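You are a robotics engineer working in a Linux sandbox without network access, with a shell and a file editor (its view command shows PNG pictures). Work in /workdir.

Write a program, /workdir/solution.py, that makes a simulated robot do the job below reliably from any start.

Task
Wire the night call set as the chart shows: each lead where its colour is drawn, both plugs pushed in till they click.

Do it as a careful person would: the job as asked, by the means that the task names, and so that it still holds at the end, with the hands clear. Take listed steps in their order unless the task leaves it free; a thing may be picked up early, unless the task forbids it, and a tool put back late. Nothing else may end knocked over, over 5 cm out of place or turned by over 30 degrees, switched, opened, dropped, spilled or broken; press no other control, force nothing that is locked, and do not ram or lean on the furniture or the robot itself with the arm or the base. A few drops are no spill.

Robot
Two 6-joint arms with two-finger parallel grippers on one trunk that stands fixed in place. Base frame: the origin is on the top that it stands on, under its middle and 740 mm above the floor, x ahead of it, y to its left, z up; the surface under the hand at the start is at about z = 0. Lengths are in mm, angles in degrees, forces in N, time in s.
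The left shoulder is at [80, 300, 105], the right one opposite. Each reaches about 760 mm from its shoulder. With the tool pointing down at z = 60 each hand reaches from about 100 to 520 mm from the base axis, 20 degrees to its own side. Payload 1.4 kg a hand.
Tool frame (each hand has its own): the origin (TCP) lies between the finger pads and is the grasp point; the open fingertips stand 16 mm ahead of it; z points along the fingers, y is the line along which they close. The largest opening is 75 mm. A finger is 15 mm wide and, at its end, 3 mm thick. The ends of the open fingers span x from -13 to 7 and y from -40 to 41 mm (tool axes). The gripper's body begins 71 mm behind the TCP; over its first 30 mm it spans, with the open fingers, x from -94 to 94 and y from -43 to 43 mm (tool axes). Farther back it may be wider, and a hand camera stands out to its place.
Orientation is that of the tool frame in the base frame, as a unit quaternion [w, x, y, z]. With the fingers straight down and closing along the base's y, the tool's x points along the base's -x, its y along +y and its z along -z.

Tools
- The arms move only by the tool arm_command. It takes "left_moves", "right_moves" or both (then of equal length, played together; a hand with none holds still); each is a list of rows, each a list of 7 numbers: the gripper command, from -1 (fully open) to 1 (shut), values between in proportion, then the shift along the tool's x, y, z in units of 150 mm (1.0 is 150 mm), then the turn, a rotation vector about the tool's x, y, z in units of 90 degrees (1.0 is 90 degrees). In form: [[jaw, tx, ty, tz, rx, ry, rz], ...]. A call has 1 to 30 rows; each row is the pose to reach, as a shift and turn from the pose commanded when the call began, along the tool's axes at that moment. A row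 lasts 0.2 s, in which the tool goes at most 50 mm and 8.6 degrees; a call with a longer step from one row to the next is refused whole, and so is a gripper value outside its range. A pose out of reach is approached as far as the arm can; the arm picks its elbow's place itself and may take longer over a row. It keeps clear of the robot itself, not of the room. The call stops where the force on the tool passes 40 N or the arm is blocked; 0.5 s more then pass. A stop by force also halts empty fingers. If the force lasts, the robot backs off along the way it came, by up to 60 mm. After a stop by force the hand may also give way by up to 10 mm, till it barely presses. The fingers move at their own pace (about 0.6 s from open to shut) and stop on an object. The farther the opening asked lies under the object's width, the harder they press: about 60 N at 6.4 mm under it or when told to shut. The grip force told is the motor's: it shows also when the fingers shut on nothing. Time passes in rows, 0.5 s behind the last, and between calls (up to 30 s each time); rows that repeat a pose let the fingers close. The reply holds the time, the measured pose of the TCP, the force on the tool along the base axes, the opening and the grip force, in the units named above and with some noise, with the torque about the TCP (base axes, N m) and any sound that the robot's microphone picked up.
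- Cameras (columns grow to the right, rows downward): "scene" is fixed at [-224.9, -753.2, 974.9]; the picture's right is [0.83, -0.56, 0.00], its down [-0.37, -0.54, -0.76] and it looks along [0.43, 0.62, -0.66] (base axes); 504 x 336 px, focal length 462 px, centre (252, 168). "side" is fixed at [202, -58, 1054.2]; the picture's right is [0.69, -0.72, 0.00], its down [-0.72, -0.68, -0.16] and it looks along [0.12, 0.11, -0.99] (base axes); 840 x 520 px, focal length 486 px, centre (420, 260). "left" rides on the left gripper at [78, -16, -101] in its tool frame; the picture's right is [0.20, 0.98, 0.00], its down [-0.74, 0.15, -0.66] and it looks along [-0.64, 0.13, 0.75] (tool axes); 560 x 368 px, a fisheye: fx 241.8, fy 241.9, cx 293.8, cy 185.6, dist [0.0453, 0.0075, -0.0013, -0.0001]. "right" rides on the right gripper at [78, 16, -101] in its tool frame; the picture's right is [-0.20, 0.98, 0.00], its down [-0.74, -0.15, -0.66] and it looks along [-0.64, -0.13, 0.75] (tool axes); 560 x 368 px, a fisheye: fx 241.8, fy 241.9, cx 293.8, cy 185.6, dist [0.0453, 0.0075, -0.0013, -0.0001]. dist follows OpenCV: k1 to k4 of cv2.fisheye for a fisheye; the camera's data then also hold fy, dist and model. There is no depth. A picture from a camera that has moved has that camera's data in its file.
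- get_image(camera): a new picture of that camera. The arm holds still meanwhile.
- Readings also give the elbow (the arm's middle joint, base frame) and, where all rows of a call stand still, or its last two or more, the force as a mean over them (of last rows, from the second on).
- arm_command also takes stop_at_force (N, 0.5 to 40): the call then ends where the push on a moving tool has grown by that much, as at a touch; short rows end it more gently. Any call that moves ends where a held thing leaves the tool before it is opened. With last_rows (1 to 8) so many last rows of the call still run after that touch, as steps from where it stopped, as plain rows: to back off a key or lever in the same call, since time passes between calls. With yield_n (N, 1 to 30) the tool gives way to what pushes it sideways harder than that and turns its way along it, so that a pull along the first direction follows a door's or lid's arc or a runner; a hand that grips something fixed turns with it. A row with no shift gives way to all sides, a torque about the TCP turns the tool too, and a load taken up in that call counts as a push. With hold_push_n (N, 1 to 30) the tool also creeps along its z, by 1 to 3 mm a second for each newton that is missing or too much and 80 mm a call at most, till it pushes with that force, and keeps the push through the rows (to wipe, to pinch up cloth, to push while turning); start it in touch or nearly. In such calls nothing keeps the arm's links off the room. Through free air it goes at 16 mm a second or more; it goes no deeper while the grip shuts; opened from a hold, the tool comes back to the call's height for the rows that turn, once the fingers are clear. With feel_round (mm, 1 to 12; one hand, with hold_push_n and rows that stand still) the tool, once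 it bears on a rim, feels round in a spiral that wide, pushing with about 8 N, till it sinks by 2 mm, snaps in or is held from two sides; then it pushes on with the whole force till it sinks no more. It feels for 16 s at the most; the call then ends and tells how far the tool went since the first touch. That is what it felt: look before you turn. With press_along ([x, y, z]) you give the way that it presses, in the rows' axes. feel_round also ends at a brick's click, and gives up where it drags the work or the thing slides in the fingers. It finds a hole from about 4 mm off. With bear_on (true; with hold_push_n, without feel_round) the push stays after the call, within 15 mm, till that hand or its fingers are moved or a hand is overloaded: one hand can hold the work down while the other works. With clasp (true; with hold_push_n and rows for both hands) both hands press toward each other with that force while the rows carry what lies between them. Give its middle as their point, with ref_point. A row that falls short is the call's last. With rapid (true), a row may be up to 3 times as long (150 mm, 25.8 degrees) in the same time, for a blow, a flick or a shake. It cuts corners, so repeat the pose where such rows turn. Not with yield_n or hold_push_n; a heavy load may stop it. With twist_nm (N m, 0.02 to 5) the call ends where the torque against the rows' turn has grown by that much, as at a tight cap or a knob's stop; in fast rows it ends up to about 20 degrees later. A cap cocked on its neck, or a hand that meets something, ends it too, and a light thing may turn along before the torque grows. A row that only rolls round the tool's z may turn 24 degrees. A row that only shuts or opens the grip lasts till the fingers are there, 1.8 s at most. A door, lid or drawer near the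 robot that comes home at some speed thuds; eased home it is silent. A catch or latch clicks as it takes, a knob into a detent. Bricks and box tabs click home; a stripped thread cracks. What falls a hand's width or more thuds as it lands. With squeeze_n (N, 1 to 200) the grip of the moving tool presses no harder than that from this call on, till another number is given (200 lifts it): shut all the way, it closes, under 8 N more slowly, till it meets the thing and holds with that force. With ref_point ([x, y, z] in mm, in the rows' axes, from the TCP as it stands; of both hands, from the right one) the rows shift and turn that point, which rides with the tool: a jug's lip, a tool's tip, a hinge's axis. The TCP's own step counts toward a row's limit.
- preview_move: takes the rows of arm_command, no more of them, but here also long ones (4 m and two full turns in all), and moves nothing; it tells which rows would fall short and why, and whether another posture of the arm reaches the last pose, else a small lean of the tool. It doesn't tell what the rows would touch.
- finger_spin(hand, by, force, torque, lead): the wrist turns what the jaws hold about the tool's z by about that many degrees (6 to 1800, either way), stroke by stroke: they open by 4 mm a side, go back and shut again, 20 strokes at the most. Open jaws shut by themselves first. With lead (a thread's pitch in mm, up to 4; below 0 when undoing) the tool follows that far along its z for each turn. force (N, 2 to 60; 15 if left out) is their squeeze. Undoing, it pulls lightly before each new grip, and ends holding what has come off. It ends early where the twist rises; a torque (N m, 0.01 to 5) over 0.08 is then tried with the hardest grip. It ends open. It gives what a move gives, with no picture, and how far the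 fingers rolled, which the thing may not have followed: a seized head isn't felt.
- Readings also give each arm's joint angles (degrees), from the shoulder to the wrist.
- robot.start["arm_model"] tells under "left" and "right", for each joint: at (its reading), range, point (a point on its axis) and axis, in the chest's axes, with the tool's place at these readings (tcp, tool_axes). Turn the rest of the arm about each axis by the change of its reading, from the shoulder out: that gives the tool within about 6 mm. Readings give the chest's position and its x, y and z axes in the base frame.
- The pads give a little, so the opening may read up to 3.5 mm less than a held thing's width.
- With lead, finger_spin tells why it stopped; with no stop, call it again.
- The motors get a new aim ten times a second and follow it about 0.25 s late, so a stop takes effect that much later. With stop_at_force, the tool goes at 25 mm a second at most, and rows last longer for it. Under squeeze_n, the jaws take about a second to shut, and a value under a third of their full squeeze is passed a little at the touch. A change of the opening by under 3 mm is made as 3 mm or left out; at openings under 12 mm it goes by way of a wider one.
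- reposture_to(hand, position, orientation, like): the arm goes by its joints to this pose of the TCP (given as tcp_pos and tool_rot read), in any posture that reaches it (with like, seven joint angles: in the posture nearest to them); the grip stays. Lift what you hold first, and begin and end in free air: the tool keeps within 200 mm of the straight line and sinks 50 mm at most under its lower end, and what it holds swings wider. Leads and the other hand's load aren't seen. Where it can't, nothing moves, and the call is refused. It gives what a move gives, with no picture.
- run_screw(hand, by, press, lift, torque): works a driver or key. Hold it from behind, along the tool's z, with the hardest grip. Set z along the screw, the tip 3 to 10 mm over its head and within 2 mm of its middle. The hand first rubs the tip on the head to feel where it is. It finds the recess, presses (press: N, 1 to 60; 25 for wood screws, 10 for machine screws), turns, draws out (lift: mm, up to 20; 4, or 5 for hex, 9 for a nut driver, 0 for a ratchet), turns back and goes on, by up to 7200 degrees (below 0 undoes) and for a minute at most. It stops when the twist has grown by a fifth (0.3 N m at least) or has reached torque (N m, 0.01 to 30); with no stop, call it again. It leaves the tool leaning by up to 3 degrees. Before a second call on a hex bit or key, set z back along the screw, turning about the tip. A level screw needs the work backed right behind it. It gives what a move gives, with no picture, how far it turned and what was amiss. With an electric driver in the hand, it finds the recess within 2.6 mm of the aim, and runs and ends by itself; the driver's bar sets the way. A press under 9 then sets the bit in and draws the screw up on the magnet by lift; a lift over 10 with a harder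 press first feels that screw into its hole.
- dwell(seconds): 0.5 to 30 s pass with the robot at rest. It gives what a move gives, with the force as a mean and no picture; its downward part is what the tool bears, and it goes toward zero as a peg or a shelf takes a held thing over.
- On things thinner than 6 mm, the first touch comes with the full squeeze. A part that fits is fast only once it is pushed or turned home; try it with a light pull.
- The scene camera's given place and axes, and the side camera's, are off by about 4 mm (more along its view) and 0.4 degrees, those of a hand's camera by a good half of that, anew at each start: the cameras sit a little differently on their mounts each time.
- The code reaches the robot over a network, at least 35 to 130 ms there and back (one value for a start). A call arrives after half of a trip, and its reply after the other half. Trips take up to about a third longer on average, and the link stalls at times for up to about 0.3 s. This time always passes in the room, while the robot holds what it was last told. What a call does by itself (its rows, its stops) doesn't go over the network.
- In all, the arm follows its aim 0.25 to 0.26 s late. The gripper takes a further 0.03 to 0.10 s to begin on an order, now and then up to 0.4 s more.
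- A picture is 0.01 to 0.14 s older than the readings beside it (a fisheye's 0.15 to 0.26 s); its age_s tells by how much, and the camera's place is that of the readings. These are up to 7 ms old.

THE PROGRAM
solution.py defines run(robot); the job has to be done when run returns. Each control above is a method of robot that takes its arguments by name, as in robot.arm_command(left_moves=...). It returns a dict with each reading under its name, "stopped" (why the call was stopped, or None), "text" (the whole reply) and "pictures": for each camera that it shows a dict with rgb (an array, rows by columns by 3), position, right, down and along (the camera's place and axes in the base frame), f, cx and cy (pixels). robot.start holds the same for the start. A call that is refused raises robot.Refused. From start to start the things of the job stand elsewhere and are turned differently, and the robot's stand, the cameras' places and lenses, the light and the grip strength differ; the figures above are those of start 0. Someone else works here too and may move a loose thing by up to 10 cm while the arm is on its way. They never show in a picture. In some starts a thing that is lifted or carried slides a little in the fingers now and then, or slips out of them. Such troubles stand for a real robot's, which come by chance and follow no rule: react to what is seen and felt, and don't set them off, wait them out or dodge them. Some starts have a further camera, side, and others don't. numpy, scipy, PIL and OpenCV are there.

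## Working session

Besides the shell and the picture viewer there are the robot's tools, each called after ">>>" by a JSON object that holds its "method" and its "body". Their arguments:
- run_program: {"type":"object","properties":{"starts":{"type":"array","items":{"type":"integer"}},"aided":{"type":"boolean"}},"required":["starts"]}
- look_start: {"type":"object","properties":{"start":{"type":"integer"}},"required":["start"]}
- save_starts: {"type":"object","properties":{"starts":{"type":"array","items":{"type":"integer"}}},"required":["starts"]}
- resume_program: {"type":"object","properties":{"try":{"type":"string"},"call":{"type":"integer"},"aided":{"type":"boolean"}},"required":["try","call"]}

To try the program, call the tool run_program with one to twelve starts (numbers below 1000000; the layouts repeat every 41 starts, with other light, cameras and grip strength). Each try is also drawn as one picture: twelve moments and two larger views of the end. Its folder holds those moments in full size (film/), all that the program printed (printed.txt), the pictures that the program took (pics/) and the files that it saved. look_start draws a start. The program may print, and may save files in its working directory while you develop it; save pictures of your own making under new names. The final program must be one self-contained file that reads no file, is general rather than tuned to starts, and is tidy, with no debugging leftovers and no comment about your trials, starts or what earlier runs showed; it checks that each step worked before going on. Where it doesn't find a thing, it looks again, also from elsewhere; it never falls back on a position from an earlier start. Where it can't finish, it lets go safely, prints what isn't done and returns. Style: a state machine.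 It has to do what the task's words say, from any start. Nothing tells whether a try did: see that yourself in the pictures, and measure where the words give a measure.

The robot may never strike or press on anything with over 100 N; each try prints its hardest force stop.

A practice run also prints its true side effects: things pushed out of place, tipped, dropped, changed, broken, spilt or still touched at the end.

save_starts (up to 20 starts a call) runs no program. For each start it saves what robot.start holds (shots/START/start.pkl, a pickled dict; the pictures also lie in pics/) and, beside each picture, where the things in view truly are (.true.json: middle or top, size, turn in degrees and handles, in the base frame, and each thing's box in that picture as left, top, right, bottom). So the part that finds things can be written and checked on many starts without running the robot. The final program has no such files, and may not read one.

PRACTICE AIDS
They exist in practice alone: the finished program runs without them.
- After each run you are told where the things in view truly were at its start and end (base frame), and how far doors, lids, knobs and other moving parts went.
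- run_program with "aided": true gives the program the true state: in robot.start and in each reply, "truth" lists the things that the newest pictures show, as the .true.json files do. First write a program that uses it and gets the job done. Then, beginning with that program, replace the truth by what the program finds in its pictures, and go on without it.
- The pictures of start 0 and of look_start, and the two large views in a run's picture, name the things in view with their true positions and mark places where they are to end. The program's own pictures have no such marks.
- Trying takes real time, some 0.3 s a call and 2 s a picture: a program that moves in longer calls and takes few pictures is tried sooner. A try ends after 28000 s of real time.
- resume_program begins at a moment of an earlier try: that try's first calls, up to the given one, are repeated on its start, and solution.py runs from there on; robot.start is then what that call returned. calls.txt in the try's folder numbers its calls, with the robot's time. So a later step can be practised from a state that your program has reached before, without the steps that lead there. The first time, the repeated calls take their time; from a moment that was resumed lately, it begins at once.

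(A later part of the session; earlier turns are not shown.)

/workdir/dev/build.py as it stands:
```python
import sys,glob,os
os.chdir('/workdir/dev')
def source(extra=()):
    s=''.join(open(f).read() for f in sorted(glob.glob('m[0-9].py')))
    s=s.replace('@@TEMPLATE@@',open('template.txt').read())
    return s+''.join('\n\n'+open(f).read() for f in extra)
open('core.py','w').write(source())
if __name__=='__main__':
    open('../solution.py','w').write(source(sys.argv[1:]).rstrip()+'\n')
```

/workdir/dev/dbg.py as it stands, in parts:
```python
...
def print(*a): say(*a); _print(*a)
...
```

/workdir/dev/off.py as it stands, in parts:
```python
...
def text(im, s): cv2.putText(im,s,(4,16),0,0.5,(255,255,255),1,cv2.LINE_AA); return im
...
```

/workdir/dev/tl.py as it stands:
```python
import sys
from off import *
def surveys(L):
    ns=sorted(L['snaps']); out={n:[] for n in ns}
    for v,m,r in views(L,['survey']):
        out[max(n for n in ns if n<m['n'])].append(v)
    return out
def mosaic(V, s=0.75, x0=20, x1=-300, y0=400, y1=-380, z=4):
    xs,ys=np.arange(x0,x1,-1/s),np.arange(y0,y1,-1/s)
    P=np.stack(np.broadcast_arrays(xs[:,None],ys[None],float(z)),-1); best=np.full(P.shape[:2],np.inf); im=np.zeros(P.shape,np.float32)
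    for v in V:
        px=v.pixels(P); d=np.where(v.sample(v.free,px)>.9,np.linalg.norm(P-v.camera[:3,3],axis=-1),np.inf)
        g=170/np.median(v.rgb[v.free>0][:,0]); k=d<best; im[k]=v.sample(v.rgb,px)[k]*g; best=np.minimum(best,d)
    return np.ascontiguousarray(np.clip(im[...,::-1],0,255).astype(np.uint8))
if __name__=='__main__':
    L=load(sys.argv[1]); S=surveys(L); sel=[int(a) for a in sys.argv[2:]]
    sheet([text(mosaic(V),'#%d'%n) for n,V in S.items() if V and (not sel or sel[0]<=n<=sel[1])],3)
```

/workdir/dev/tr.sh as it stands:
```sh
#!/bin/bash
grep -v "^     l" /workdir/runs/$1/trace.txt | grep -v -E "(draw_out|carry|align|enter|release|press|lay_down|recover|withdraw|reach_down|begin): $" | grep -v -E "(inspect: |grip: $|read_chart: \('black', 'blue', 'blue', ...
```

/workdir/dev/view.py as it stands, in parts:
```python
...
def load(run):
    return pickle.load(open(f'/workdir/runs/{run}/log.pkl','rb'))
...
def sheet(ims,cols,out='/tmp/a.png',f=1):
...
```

```bash
cd /workdir/dev; ./tr.sh 021_start16 s
```

```text
#2 survey: bla(-61,-111,23) bla(-88,-48,24) blu(-197,-100,20) blu(-169,-157,18) gre(-69,215,15) gre(-50,150,16) red(-152,147,25) red(-122,85,25) yel(-146,-217,-23) yel(-1
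#16 choose: left green(-50,150,16) -> 7
#48 survey: bla(-88,-48,23) bla(-60,-110,23) blu(-198,-101,20) blu(-169,-156,17) gre(-155,109,86) yel(-147,-218,-23) yel(-175,-279,-19)
#66 choose: right green(-155,109,86) behind 66 -> (([-166., -312.]), 0)
#66 approach: [-157.9 45.5] yaw 88.1 fit 0.97 pull 89 under {}
#72 grip: w 2.4
#85 survey: bla(-88,-48,24) bla(-60,-110,24) blu(-196,-100,20) blu(-169,-157,17) gre(-104,-327,-56) red(-121,-1,-44 f0.70) yel(-147,-218,-22) yel(-173,-270,-22)
#103 choose: right green(-104,-327,-56) -> 4
#103 approach: [-105.6 -331.5] yaw -42.0 fit 0.87 thread 25 pull 0 under {'yellow': (76, 110)}
#105 choose: right green(-105,-331,-41) thread 25 -> 4
 !! stopped in row 7 (right hand): the force on the tool passed its limit at 40 N (the readings are from after the stop); the commanded pose is now the measured one
#162 survey: bla(-88,-49,24) bla(-60,-110,23) blu(-196,-100,20) blu(-169,-156,17) red(-126,7,-5) red(-122,-10,4) yel(-173,-273,-22) yel(-147,-218,-23)
#174 choose: left black(-88,-49,24) behind 90 way 8 -> (([-190., 60.]), 0)
#174 approach: [-173.6 -77.9] yaw 13.9 fit 0.98 way 8 pull 110 under {'green': (40, 76)}
#180 grip: w 1.4
#194 survey: bla(-102,-143,-34) bla(-165,-4,101) blu(-201,-82,24) blu(-172,-83,37) red(-124,-13,6) yel(-172,-273,-22) yel(-147,-218,-23)
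#212 choose: left blue(-201,-82,24) behind 34 -> (([-146., 60.]), 0)
#212 approach: [-229.4 -95. ] yaw 27.0 fit 0.93 pull 73 under {'black': (-12, 18)}
#218 grip: w 1.8
#231 survey: bla(-160,-9,-54) bla(-138,-98,-90) blu(-155,-68,-33) blu(-110,65,-1) red(-136,3,165 f0.86) red(-121,-6,-39 f0.81) yel(-173,-273,-22) yel(-147,-218,-23)
#243 choose: right yellow(-173,-273,-22) -> 9
#276 survey: bla(-160,-10,-54) bla(-138,-99,-92) blu(-155,-68,-33) blu(-110,65,0) red(-136,3,169 f0.88) red(-124,-4,-41 f0.85) yel(-114,-199,39)
#288 choose: right yellow(-114,-199,39) -> 8
#318 survey: bla(-158,-12,-50) bla(-137,-99,-93 f0.82) blu(-156,-68,-33) blu(-110,65,0) red(-136,3,163 f0.87) red(-121,-5,-40 f0.82)
#330 choose: left blue(-110,65,0) runup 16 way 1 -> 1
#330 approach: [-110.6 65.2] yaw -1.8 fit 0.98 runup 16 way 1 pull 0 under {}
#373 survey: bla(-133,110,-139) bla(-114,114,4 f0.86) blu(-152,-49,-66) red(-95,102,11) red(-121,-15,4)
#385 choose: left blue(-152,-49,-66) behind 58 -> (([-194., 336.]), 0)
#385 approach: [-166.8 3.3] yaw -73.9 fit 0.99 way 2 pull 93 under {}
#391 grip: w 2.1
#405 survey: bla(-133,110,-137) bla(-116,115,4 f0.87) blu(-100,333,83) red(-119,-9,-18) red(-94,105,9)
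#417 choose: left blue(-100,333,83) way 2 -> 2
#452 survey: bla(-133,111,-141) bla(-115,117,-168 f0.81) red(-94,105,10) red(-119,-9,-19)
#464 choose: left red(-119,-9,-19) behind 50 -> (([-234., -84.]), 0)
#464 approach: [-71.1 -13.8] yaw -161.0 fit 0.96 pull 27 under {}
!! approach: the red lead isn't where it was
#468 survey: bla(-134,110,-142) bla(-119,88,-121 f0.75) red(-94,105,9) red(-119,-9,-19)
#480 choose: left black(-134,110,-142) turned 1 way 7 thread 10 -> (([-136., 384.]), -60)
#480 approach: [-133.8 112.7] yaw -146.0 fit 0.92 way 13 thread 10 pull 0 under {'blue': (16, 148)}
!! reach_down: the fingers are held off the black lead
#488 survey: bla(-134,110,-141) bla(-113,117,4 f0.83) red(-93,105,9) red(-119,-9,-19)
#500 choose: left black(-113,117,4) runup 40 way 9 -> 0
#500 approach: [-138.4 109.7] yaw -152.6 fit 0.84 runup 40 way 2 thread 50 pull 66 under {'blue': (6, 44)}
#502 choose: left red(-119,-9,-19) behind 50 -> (([-234., -84.]), 0)
#502 approach: [-78.4 -34.2] yaw 126.8 fit 0.97 pull 27 under {}
!! approach: the red lead isn't where it was
#506 survey: bla(-133,112,-143) bla(-112,117,2 f0.81) red(-94,105,9) red(-119,-9,-18)
#518 choose: left black(-112,117,2) runup 40 way 8 -> 0
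#518 approach: [-135.6 111.2] yaw -151.0 fit 0.89 runup 40 way 7 pull 62 under {'blue': (2, 38)}
#520 choose: left red(-119,-9,-18) behind 50 -> (([-234., -84.]), 0)
#520 approach: [-73.9 -27. ] yaw 153.9 fit 0.97 pull 27 under {}
!! approach: the red lead isn't where it was
#524 survey: bla(-134,110,-141) bla(-111,117,3 f0.82) red(-93,105,9) red(-119,-9,-19)
#536 choose: left black(-111,117,3) runup 40 way 8 -> 0
#536 approach: [-139.4 109.4] yaw -153.5 fit 0.83 runup 40 way 4 thread 50 pull 68 under {'blue': (8, 44)}
#538 choose: left black(-139,109,-153) behind 50 turned 1 way 1 -> (([-161. , 379.3]), -60)
#538 approach: [-99.8 144.1] yaw -115.4 fit 0.89 way 7 pull 0 under {'blue': (6, 48)}
!! approach: the black lead isn't where it was
#542 survey: bla(-135,111,-148 f0.87) bla(-112,116,0 f0.81) red(-94,105,9) red(-119,-9,-19)
#554 choose: left black(-112,116,0) runup 40 way 11 -> 0
#554 approach: [-134.1 111.9] yaw -153.8 fit 0.87 runup 40 way 12 pull 62 under {'blue': (0, 34)}
#556 choose: left black(-134,111,-153) behind 42 turned 1 way 3 -> (([-157. , 372.4]), -60)
#556 approach: [-103.4 135. ] yaw -128.2 fit 0.85 way 2 thread 50 pull 0 under {'blue': (4, 46)}
!! approach: the black lead isn't where it was
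#560 survey: bla(-133,112,-148 f0.87) bla(-112,117,0 f0.82) red(-93,105,9) red(-119,-9,-19)
#572 choose: left black(-112,117,0) runup 40 way 16 -> 0
#572 approach: [-135.4 111.1] yaw -158.1 fit 0.87 runup 40 way 12 pull 64 under {'blue': (4, 34)}
#574 choose: left black(-135,111,-158) behind 106 turned 1 -> (([-282.8, 444.8]), -35)
#574 approach: [-73.4 187.7] yaw -128.1 fit 0.87 pull 0 under {'blue': (4, 42)}
#580 grip: w 1.8
!! lay_down: the left hand is held back
#593 survey: bla(-142,118,-148) bla(-44,128,-27 f0.85) red(-90,106,6) red(-119,-9,-18)
#605 choose: left red(-119,-9,-18) behind 50 -> (([-234., -84.]), 0)
#605 approach: [-72.1 -13.3] yaw -161.2 fit 0.96 pull 29 under {}
!! approach: the red lead isn't where it was
#609 survey: bla(-148,114,-152 f0.88) bla(-21,112,-26 f0.86) red(-90,106,6) red(-119,-9,-19)
#621 choose: left red(-119,-9,-19) behind 50 -> (([-234., -84.]), 0)
#621 approach: [-71.8 -13.9] yaw -160.6 fit 0.96 pull 29 under {}
!! approach: the red lead isn't where it was
#625 survey: bla(-143,117,-148 f0.87) bla(-20,112,-25 f0.85) red(-90,106,6) red(-119,-9,-18)
#637 choose: left red(-119,-9,-18) behind 50 -> (([-234., -84.]), 0)
#637 approach: [-72.2 -13.7] yaw -160.5 fit 0.96 pull 29 under {}
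!! approach: the red lead isn't where it was
#641 survey: bla(-147,114,-152 f0.85) bla(-44,128,-27 f0.84) red(-90,106,6) red(-119,-9,-19)
#653 choose: 
Not wired: black, red
#653 finish: 
FILLED [1, 2, 4, 7, 8, 9] troubles 10 rounds 27
```

```bash
cd /workdir/dev; python3 tl.py 021_start16 0 420; cat off.py
```

```text
import build; from core import *; from view import load, sheet
np.set_printoptions(precision=2, suppress=True, linewidth=220)
def views(L, states=None):
    for name,kw,r,m in L['log']:
        if name=='get_image' and 'camera' in m and (states is None or m['state'] in states):
            v=View(r['pictures'][m['hand']], m['hand'], m['angles'], m['opening']); v.set_mount(m['mount']); v.camera=m['camera']; v.marks=m['marks']
            yield v,m,r
def bgr(v, gain=1.0): return np.ascontiguousarray(np.clip(v.rgb[:,:,::-1]*gain,0,255).astype(np.uint8))
def flip(im): return np.ascontiguousarray(im[::-1,::-1])
def text(im, s): cv2.putText(im,s,(4,16),0,0.5,(255,255,255),1,cv2.LINE_AA); return im
def crop_held(v, held, colour, Z=5, half=(34,46), gain=1.4, extra=()):
    k=KINDS[colour]; c=np.round(v.pixels(np.array([-4.,0,16]), v.mount)).astype(int)
    x0,y0=c[0]-half[0],c[1]-half[1]
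    im=cv2.resize(bgr(v,gain)[y0:y0+2*half[1],x0:x0+2*half[0]],None,fx=Z,fy=Z,interpolation=cv2.INTER_CUBIC)
    for H,col in ((held,(255,255,255)),)+tuple(extra):
      if H is not None:
        for rings in (k.grip,k.boot,k.rings((k.half,2.5),(k.tip,2.5))):
            cv2.polylines(im,[cv2.convexHull(((v.pixels(apply(H,rings),v.mount)+.5-[x0,y0])*Z).astype(np.int32))],True,col,1)
    return flip(im)
COL=dict(black=(255,255,255),blue=(255,80,0),green=(0,220,0),red=(0,0,255),yellow=(0,230,230))
def share_im(T):
    return np.clip(sum(T.shares[c][...,None]*np.array(COL[c]) for c in COL)*(0.3+0.7*T.view.free[...,None]),0,255).astype(np.uint8)
```

View /tmp/a.png

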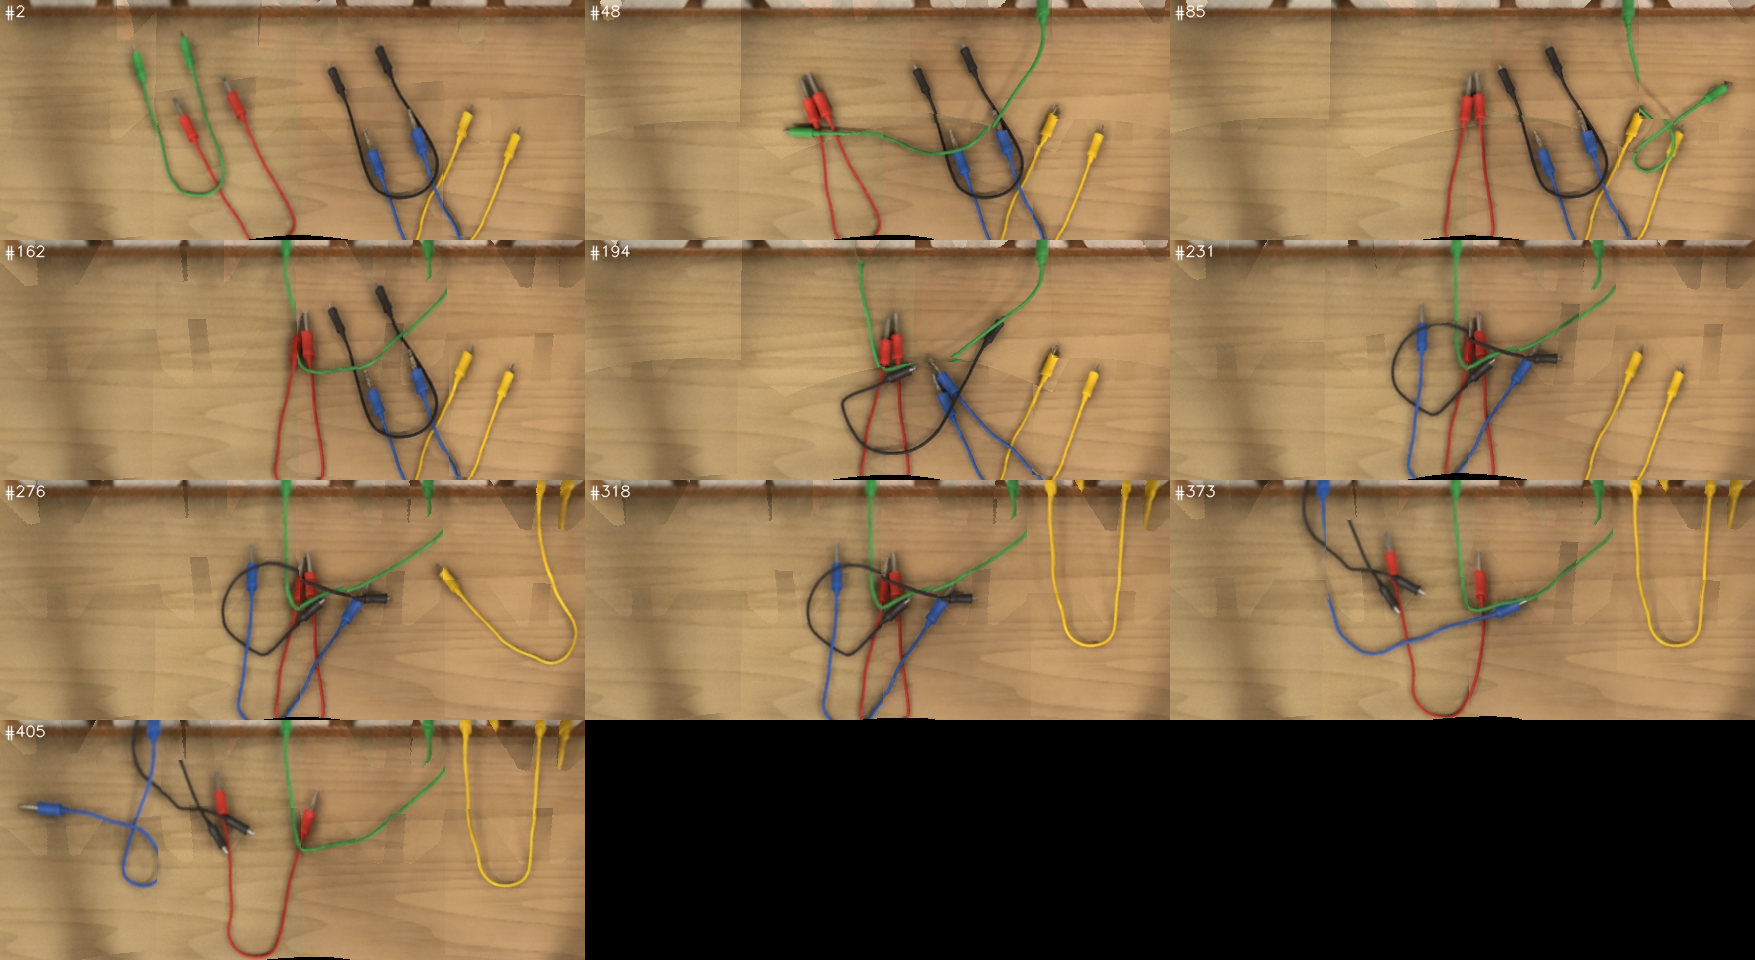

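```bash
cd /workdir/dev; ./tr.sh 021_start8 | head -70; python3 tl.py 021_start8 0 420; cp /tmp/a.png /tmp/b.png; python3 tl.py 021_start13 0 420
```

```text
#16 choose: left blue(-170,-67,-5) -> 1
#72 choose: left blue(-156,-50,-76) -> 2
#119 choose: right yellow(-59,-190,16) -> 9
#162 choose: right yellow(-73,-127,40) -> 8
#212 choose: left red(-92,108,8) round 1 -> 6
#212 approach: [-91.7 109. ] yaw 9.3 fit 0.99 pull 39 under {}
!! reach_down: the fingers are held off the red lead
#232 choose: left red(-89,102,2) runup 16 way 3 round 1 -> 6
#232 approach: [-89.2 102.5] yaw 3.6 fit 0.98 runup 16 way 3 pull 33 under {}
!! reach_down: the fingers are held off the red lead
#254 choose: left green(-63,319,-16) -> 7
#303 choose: right green(-141,104,89) behind 34 -> (([-134., 48.]), 0)
#303 approach: [-146.3 72.9] yaw 88.6 fit 0.97 pull 61 under {}
#309 grip: w 2.4
#332 choose: right green(-110,72,48) -> 4
#332 approach: [-110.3 72.7] yaw 48.8 fit 0.98 pull 13 under {}
#380 choose: right red(-89,103,2) behind 106 -> (([-242., -192.]), 0)
#380 approach: [-195.1 93.8] yaw 10.9 fit 0.98 pull 129 under {}
!! reach_down: the fingers are held off the red lead
#428 choose: left red(-89,103,2) way 3 round 1 -> 6
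#428 approach: [-89.1 103.5] yaw 2.0 fit 0.98 way 2 pull 35 under {}
#478 choose: right red(-169,9,45) thread 9 -> 5
#478 approach: [-168.8 11.3] yaw 46.2 fit 0.98 thread 25 pull 0 under {'black': (32, 136)}
#480 choose: right red(-168,11,46) thread 25 -> 5
#480 approach: [-169.2 11. ] yaw 46.1 fit 0.98 thread 25 pull 0 under {'black': (32, 134)}
!! reach_down: the fingers are held off the red lead
#500 choose: right red(-172,15,57) behind 66 thread 25 -> (([-202., -192.]), 0)
#500 approach: [-206.8 -41. ] yaw 61.3 fit 0.97 thread 25 pull 99 under {'black': (28, 134)}
#506 grip: w 1.4
#531 choose: right red(-171,-119,72) runup 8 way 4 thread 24 -> 5
#531 approach: [-171.4 -114.1] yaw 68.4 fit 0.95 runup 8 way 5 thread 22 pull 35 under {'black': (96, 104), 'yellow': (154, 164)}
!! reach_down: the fingers are held off the red lead
#553 choose: right red(-171,-117,70) behind 114 thread 10 -> (([-214., -12.]), 0)
#553 approach: [-217.9 -206.1] yaw 104.2 fit 0.92 way 120 thread 10 pull 167 under {'black': (96, 112), 'yellow': (148, 182)}
#555 choose: left red(-172,-108,51) behind 130 turned 1 thread 10 -> (([-206.5, -170.6]), 35)
#555 approach: [-211.3 -220.5] yaw 125.7 fit 0.92 thread 10 pull 0 under {'black': (96, 112), 'yellow': (148, 182)}
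!! approach: the left hand is held back
#571 choose: right red(-172,-117,70) runup 24 way 3 thread 25 -> 5
#571 approach: [-171.8 -112.6] yaw 68.6 fit 0.93 runup 24 way 2 thread 25 pull 35 under {'black': (96, 106), 'yellow': (156, 166)}
!! reach_down: the fingers are held off the red lead
#593 choose: right red(-171,-117,69) runup 32 way 4 thread 25 -> 5
#593 approach: [-171.8 -112.1] yaw 68.0 fit 0.93 runup 40 way 3 thread 25 pull 35 under {'black': (100, 106), 'yellow': (156, 166)}
!! reach_down: the fingers are held off the red lead
#615 choose: right red(-171,-116,67) behind 114 thread 10 -> (([-214., -12.]), 0)
#615 approach: [-217.4 -205.1] yaw 105.5 fit 0.92 way 130 thread 25 pull 169 under {'black': (98, 114), 'yellow': (150, 184)}
#617 choose: right red(-173,-107,51) way 32 thread 19 -> 5
#617 approach: [-170.4 -113.4] yaw 71.6 fit 0.96 runup 56 way 4 thread 25 pull 29 under {'black': (90, 106), 'yellow': (142, 176)}
!! reach_down: the right hand is held back
#639 choose: right red(-173,-109,65) runup 8 way 8 thread 20 -> 5
#639 approach: [-173.3 -103.9] yaw 63.5 fit 0.94 runup 56 way 19 thread 25 pull 37 under {'black': (106, 114), 'yellow': (164, 188)}
!! reach_down: the right hand is held back
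#661 choose: right red(-173,-108,65) runup 8 way 12 thread 19 -> 5
#661 approach: [-173.1 -102.9] yaw 63.9 fit 0.94 runup 16 way 27 thread 21 pull 37 under {'black': (108, 116), 'yellow': (164, 188)}
#663 choose: 
!! choose: no plug can be reached
#675 choose: right red(-173,-108,65) runup 8 way 15 thread 19 -> 5
#675 approach: [-173.1 -102.7] yaw 63.9 fit 0.94 runup 32 way 23 thread 25 pull 37 under {'black': (108, 116), 'yellow': (164, 186)}
#677 choose: 
!! choose: no plug can be reached
#689 choose: 
Not wired: black, red
#689 finish: 
FILLED [1, 2, 4, 6, 7, 8, 9] troubles 17 rounds 27
```

View /tmp/b.png

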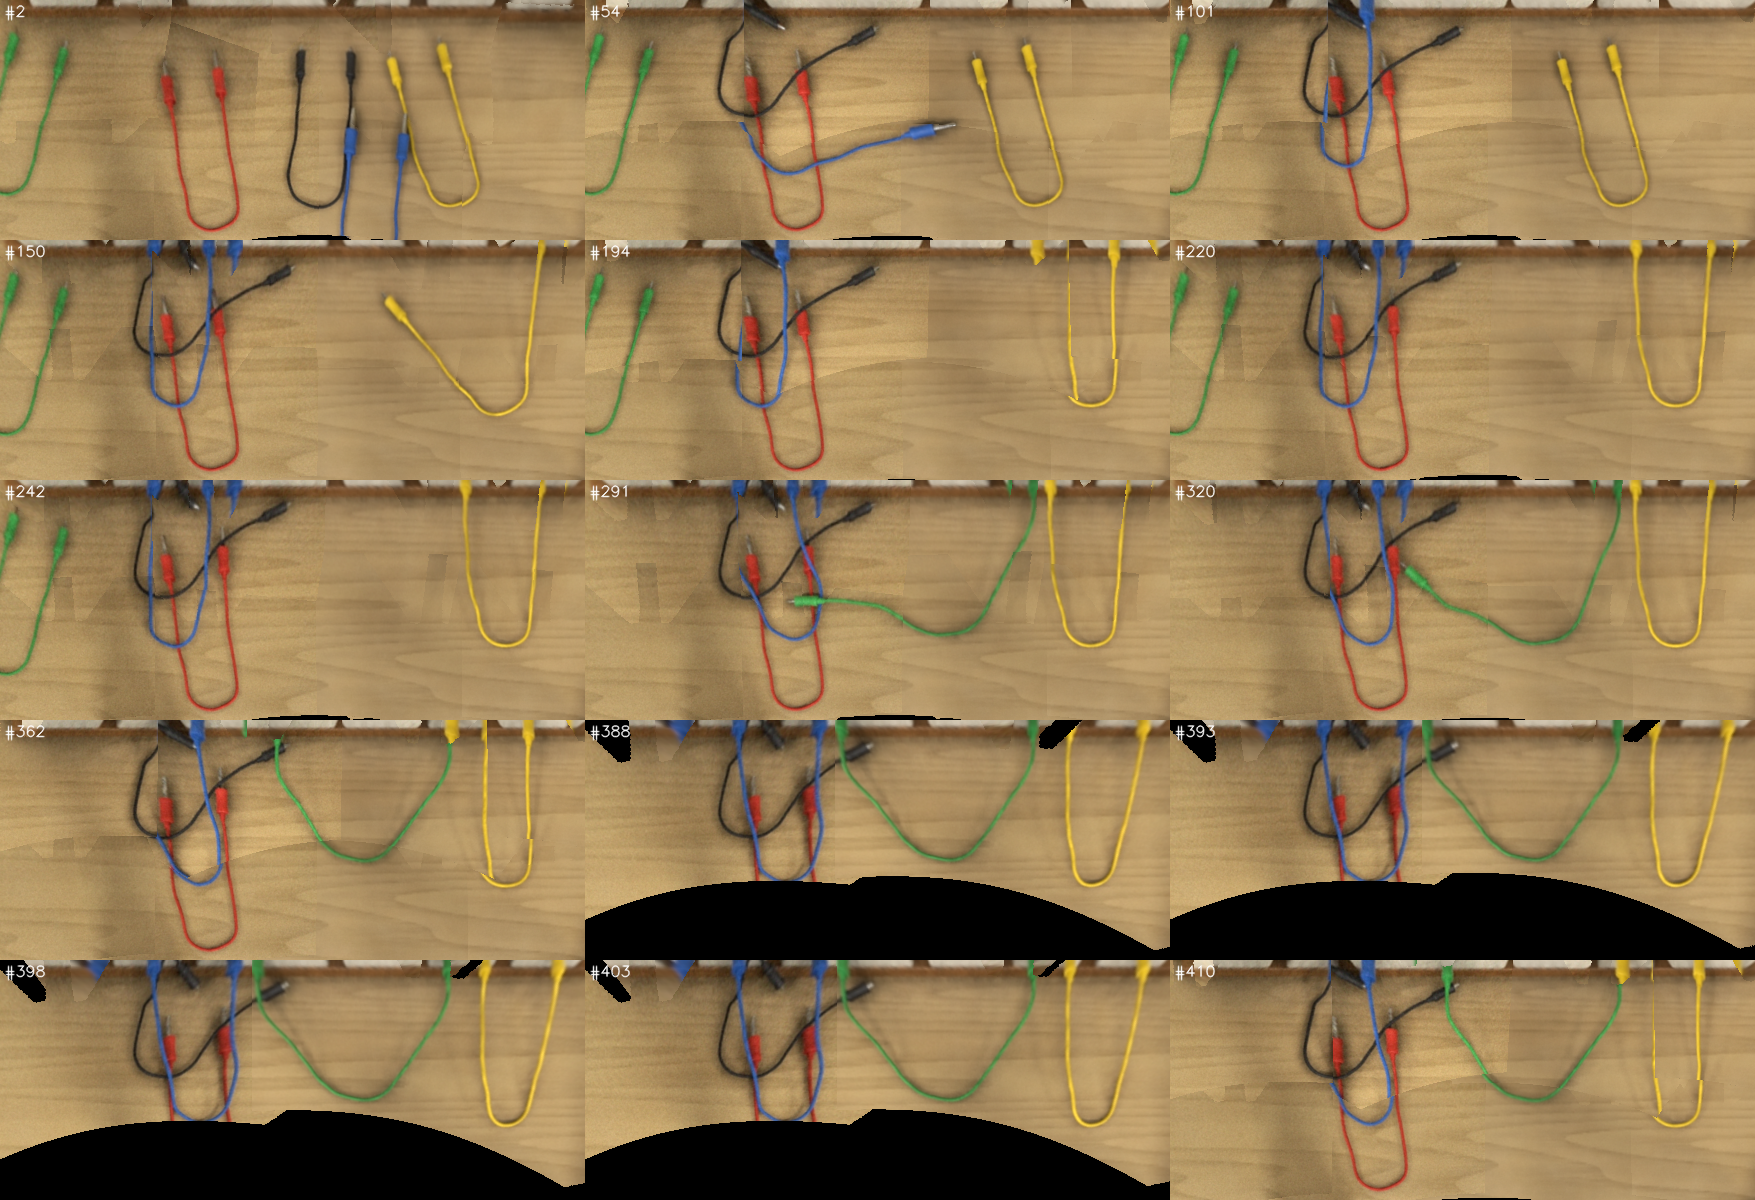

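View /tmp/a.png

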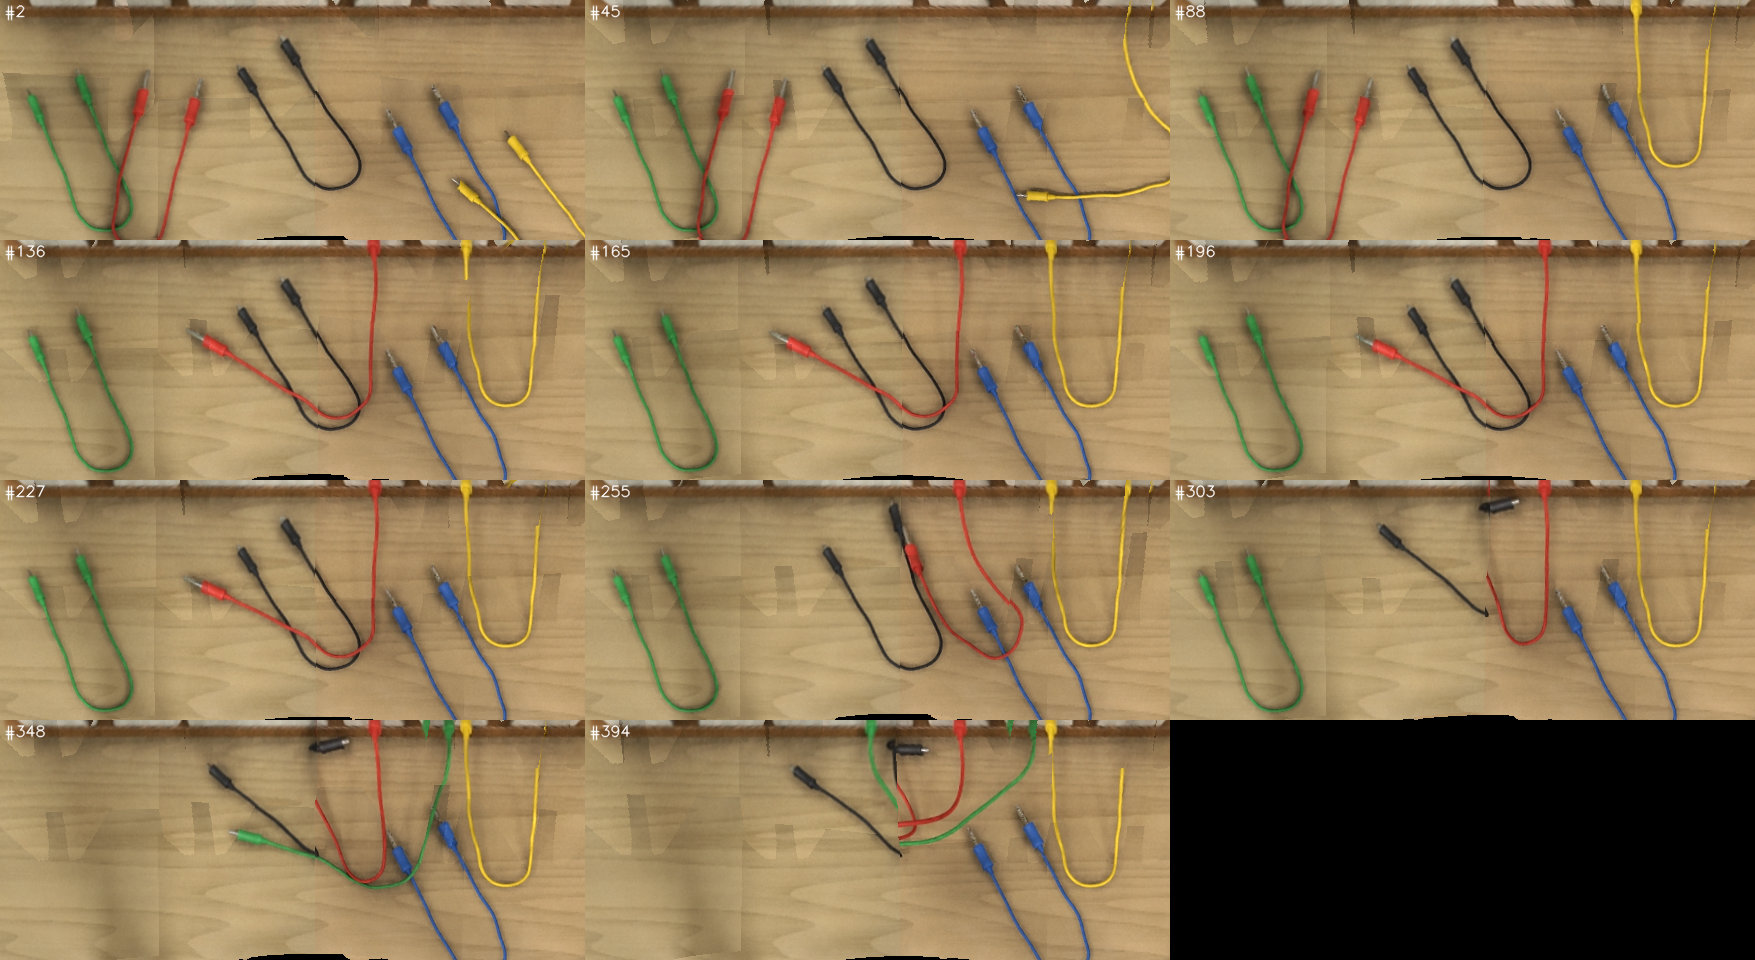

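```bash
cd /workdir/dev; cat t36.py; cat t39.py | head -30; python3 - <<'E'
import pickle
L=pickle.load(open('layouts.pkl','rb'))
print(type(L), len(L)); 
k=list(L)[0] if isinstance(L,dict) else 0
print(k, L[k])
E
ls /workdir/shots | tr '\n' ' '; python3 -c "
import json,glob
for t in json.load(open(glob.glob('/workdir/shots/1/pics/*scene.true.json')[0])): print(t)
" | cut -c1-220 | head -30
```

```text
from off import *
import pickle
L=pickle.load(open('layouts.pkl','rb')); ims=[]
for s,l in L.items():
    k=.45; im=np.full((int(420*k),int(900*k),3),(110,150,185),np.uint8); px=lambda p:(int((450-p[1])*k),int((10-p[0])*k))
    C=dict(COL); C['black']=(0,0,0)
    for y,c in zip(SOCKET_Y,('black','blue','blue','black','green','red','red','green','yellow','yellow')): cv2.circle(im,px((0,y)),4,C[c],-1)
    for c,v in l['leads'].items():
        P=np.array(v.get('plugs',[]))
        if len(P)!=2: continue
        h=heading(P[:,3].mean()); back=(P[:,:3].mean(0)-v['corners'])@h; L_=back.max()
        mid=P[:,:3].mean(0)-(L_-30)*h; side=unit(P[0,:3]-P[1,:3])
        arc=[mid+34*side*np.cos(a)-34*h*np.sin(a) for a in np.linspace(0,np.pi,9)]
        cv2.polylines(im,[np.array([px(p) for p in [P[0,:3],*arc,P[1,:3]]])],False,C[c],1,cv2.LINE_AA)
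        for p in P: cv2.line(im,px(p[:3]-15*heading(p[3])),px(p[:3]+15*heading(p[3])),C[c],5)
    for p in l['sh']: cv2.circle(im,px(p),5,(255,255,255),-1)
    ims.append(text(im,str(s)))
sheet(ims,4)
from off import *
import pickle,itertools
from t29 import WIRING
L=pickle.load(open('layouts.pkl','rb'))
def depth(colour,P):
    ys=SOCKET_Y[[s for s,w in enumerate(WIRING) if w==colour]]; half=np.ptp(ys)/2
    return P[...,0]+np.sqrt(205**2-half**2)*(1-np.abs((P[...,1]-ys.mean())/(half+18))**(2 if half>80 else 4))
for s,l in L.items():
    st=pickle.load(open('/workdir/shots/%d/start.pkl'%s,'rb'))
    class R: start=st
    rig=Rig(R)
    for hand in HANDS: rig.calibration.locate(View(st['pictures'][hand],hand,rig.angles[hand],rig.opening(hand)),True)
    def can(hand,f,tilt=34):
        t=fingers_at([*apply(f,[-6,0,0])[:2],0],yaw_of(f),tilt)
        c=apply(rig.calibration.set_pose()@t,[96,0,-101])[:2]; d=c-rig.chains[hand].points[0,:2]
        if np.hypot(*(d/[80,145]))<1 or d[0]<-25 or np.hypot(*c)<75: return False
        return all(rig.reach(hand,raised(t,z),6) is not None for z in (0,85))
    info=[]
    for c,v in l['leads'].items():
        for p in sorted(v['plugs'],key=lambda p:-p[1]):
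            ss=np.arange(0,161,10); P=np.array(p[:3])-ss[:,None]*heading(p[3])
            ok=np.array([any(can(h,plug_pose(q,p[3])) for h in HANDS) for q in P])
            info.append((c,P,ok))
    def summary(order):
        out=''
        for c,P,ok in info:
            e=order[:order.index(c)]
            if not e: continue
            d=np.max([depth(k,P) for k in e],axis=0)
            if d[0]>0: out+=' %s%s%s'%(c[:3],'L' if P is [i for i in info if i[0]==c][0][1] else 'R','' if (ok&(d<-15)).any() else '!')
<class 'dict'> 30
0 {'leads': {'black': {'corners': array([[ -90.2728959 ,  -56.72472209,    5.99252389],
       [-117.31058375,    5.8369545 ,    5.98490185],
       [-259.4397636 ,   12.48839167,    1.97808051],
       [-257.66310268,  -34.48866073,    1.98300417]]), 'top': 6.0, 'plugs': [(np.float64(-97.44553642260814), np.float64(14.16641395231391), np.float64(5.984899917695811), np.float64(22.94700547417205)), (np.float64(-70.40784857551239), np.float64(-48.39526263797231), np.float64(5.992521954390868), np.float64(22.94700547417205))]}, 'blue': {'corners': array([[-202.00140616, -134.58185769,    6.99573421],
       [-182.07856901,  -69.24365658,    6.98985276],
       [-333.71883218,  -31.74530555,    1.97943816],
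       [-350.97263124,  -77.03665574,    1.98336644]]), 'top': 7.0, 'plugs': [(np.float64(-150.91757043075137), np.float64(-78.7298315013666), np.float64(7.992176590584949), np.float64(-17.05299452582795)), (np.float64(-170.8404075863453), np.float64(-144.06803261740757), np.float64(7.998058041736387), np.float64(-17.05299452582795))]}, 'red': {'corners': array([[-290.41079466,   70.98450419,    1.97070817],
       [-140.17537805,  118.47454254,    6.97229324],
       [-162.23027646,  182.11872059,    6.9647746 ],
       [-309.18513353,  117.6805872 ,    1.96507979]]), 'top': 7.0, 'plugs': [(np.float64(-132.41622102762722), np.float64(193.61314954444228), np.float64(7.964875570337866), np.float64(19.94700547417205)), (np.float64(-109.34493160269125), np.float64(128.9856357013867), np.float64(7.972539544354699), np.float64(19.94700547417205))]}, 'green': {'corners': array([[-346.13061042,  235.08600253,    1.95137145],
       [-190.46611583,  256.66212724,    5.95586459],
       [-203.57182637,  323.45464401,    5.94840741],
       [-353.97256222,  285.96334288,    1.94578356]]), 'top': 6.0, 'plugs': [(np.float64(-179.64121498906178), np.float64(327.850760286727), np.float64(5.948986797287181), np.float64(10.947005474172052)), (np.float64(-166.53550443938275), np.float64(261.05824352490407), np.float64(5.9564439845050385), np.float64(10.947005474172052))]}, 'yellow': {'corners': array([[-250.22590687, -242.3941384 ,    2.00477634],
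       [ -93.28057955, -237.79916395,    6.01107685],
       [ -98.40391044, -169.8745629 ,    6.00384741],
       [-257.05146765, -192.50013384,    1.99933378]]), 'top': 6.0, 'plugs': [(np.float64(-73.44038043207843), np.float64(-167.4616458148279), np.float64(6.004676011725851), np.float64(3.947005474172051)), (np.float64(-69.31691295542606), np.float64(-235.40277448003312), np.float64(6.011863989463719), np.float64(3.947005474172051))]}}, 'sh': [array([-422.18081347,  297.84409691,   64.0416139 ]), array([-412.26424949, -302.07394573,   64.10393992])]}
0 1 10 11 12 13 14 15 16 17 18 19 2 20 21 22 23 24 25 26 27 28 29 3 4 5 6 7 8 9 time_s
things
```

View /workdir/start0/pics/000_side.png

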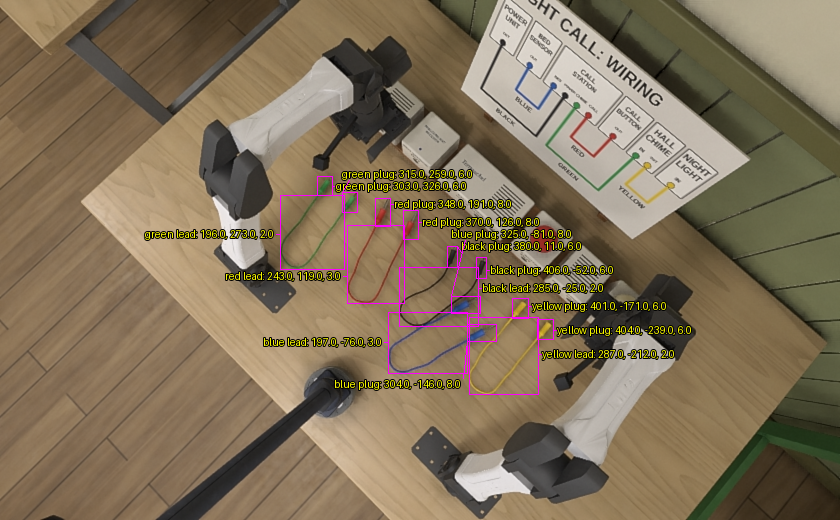

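```bash
cd /workdir/dev; cat > t40.py <<'E'
from off import *
import pickle
L=pickle.load(open('layouts.pkl','rb')); ims=[]
for s in range(30):
    st=pickle.load(open('/workdir/shots/%d/start.pkl'%s,'rb'))
    k=.2; xs,ys=np.arange(750,-150,-1/k),np.arange(950,-950,-1/k)
    P=np.stack(np.broadcast_arrays(xs[:,None],ys[None],0.),-1); im=np.zeros(P.shape,np.uint8)
    for cam in ('scene','side'):
        if cam not in st['pictures']: continue
        p=st['pictures'][cam]; q=(P-p['position'])@np.array([p['right'],p['down'],p['along']]).T
        px=(q[...,:2]/q[...,2:]*p['f']+[p['cx'],p['cy']]).astype(np.float32)
        w=cv2.remap(np.asarray(p['rgb']).astype(np.uint8),px,None,cv2.INTER_LINEAR); ok=w.sum(-1)>0; im[ok]=w[ok]
    im=np.ascontiguousarray(im[...,::-1])
    for y in (-700,-600,600,700): cv2.line(im,(int((950-y)*k),0),(int((950-y)*k),int(900*k)),(255,255,255),1)
    ims.append(text(im,str(s)))
sheet(ims,5)
E
python3 t40.py
```

```text
(no output)
```

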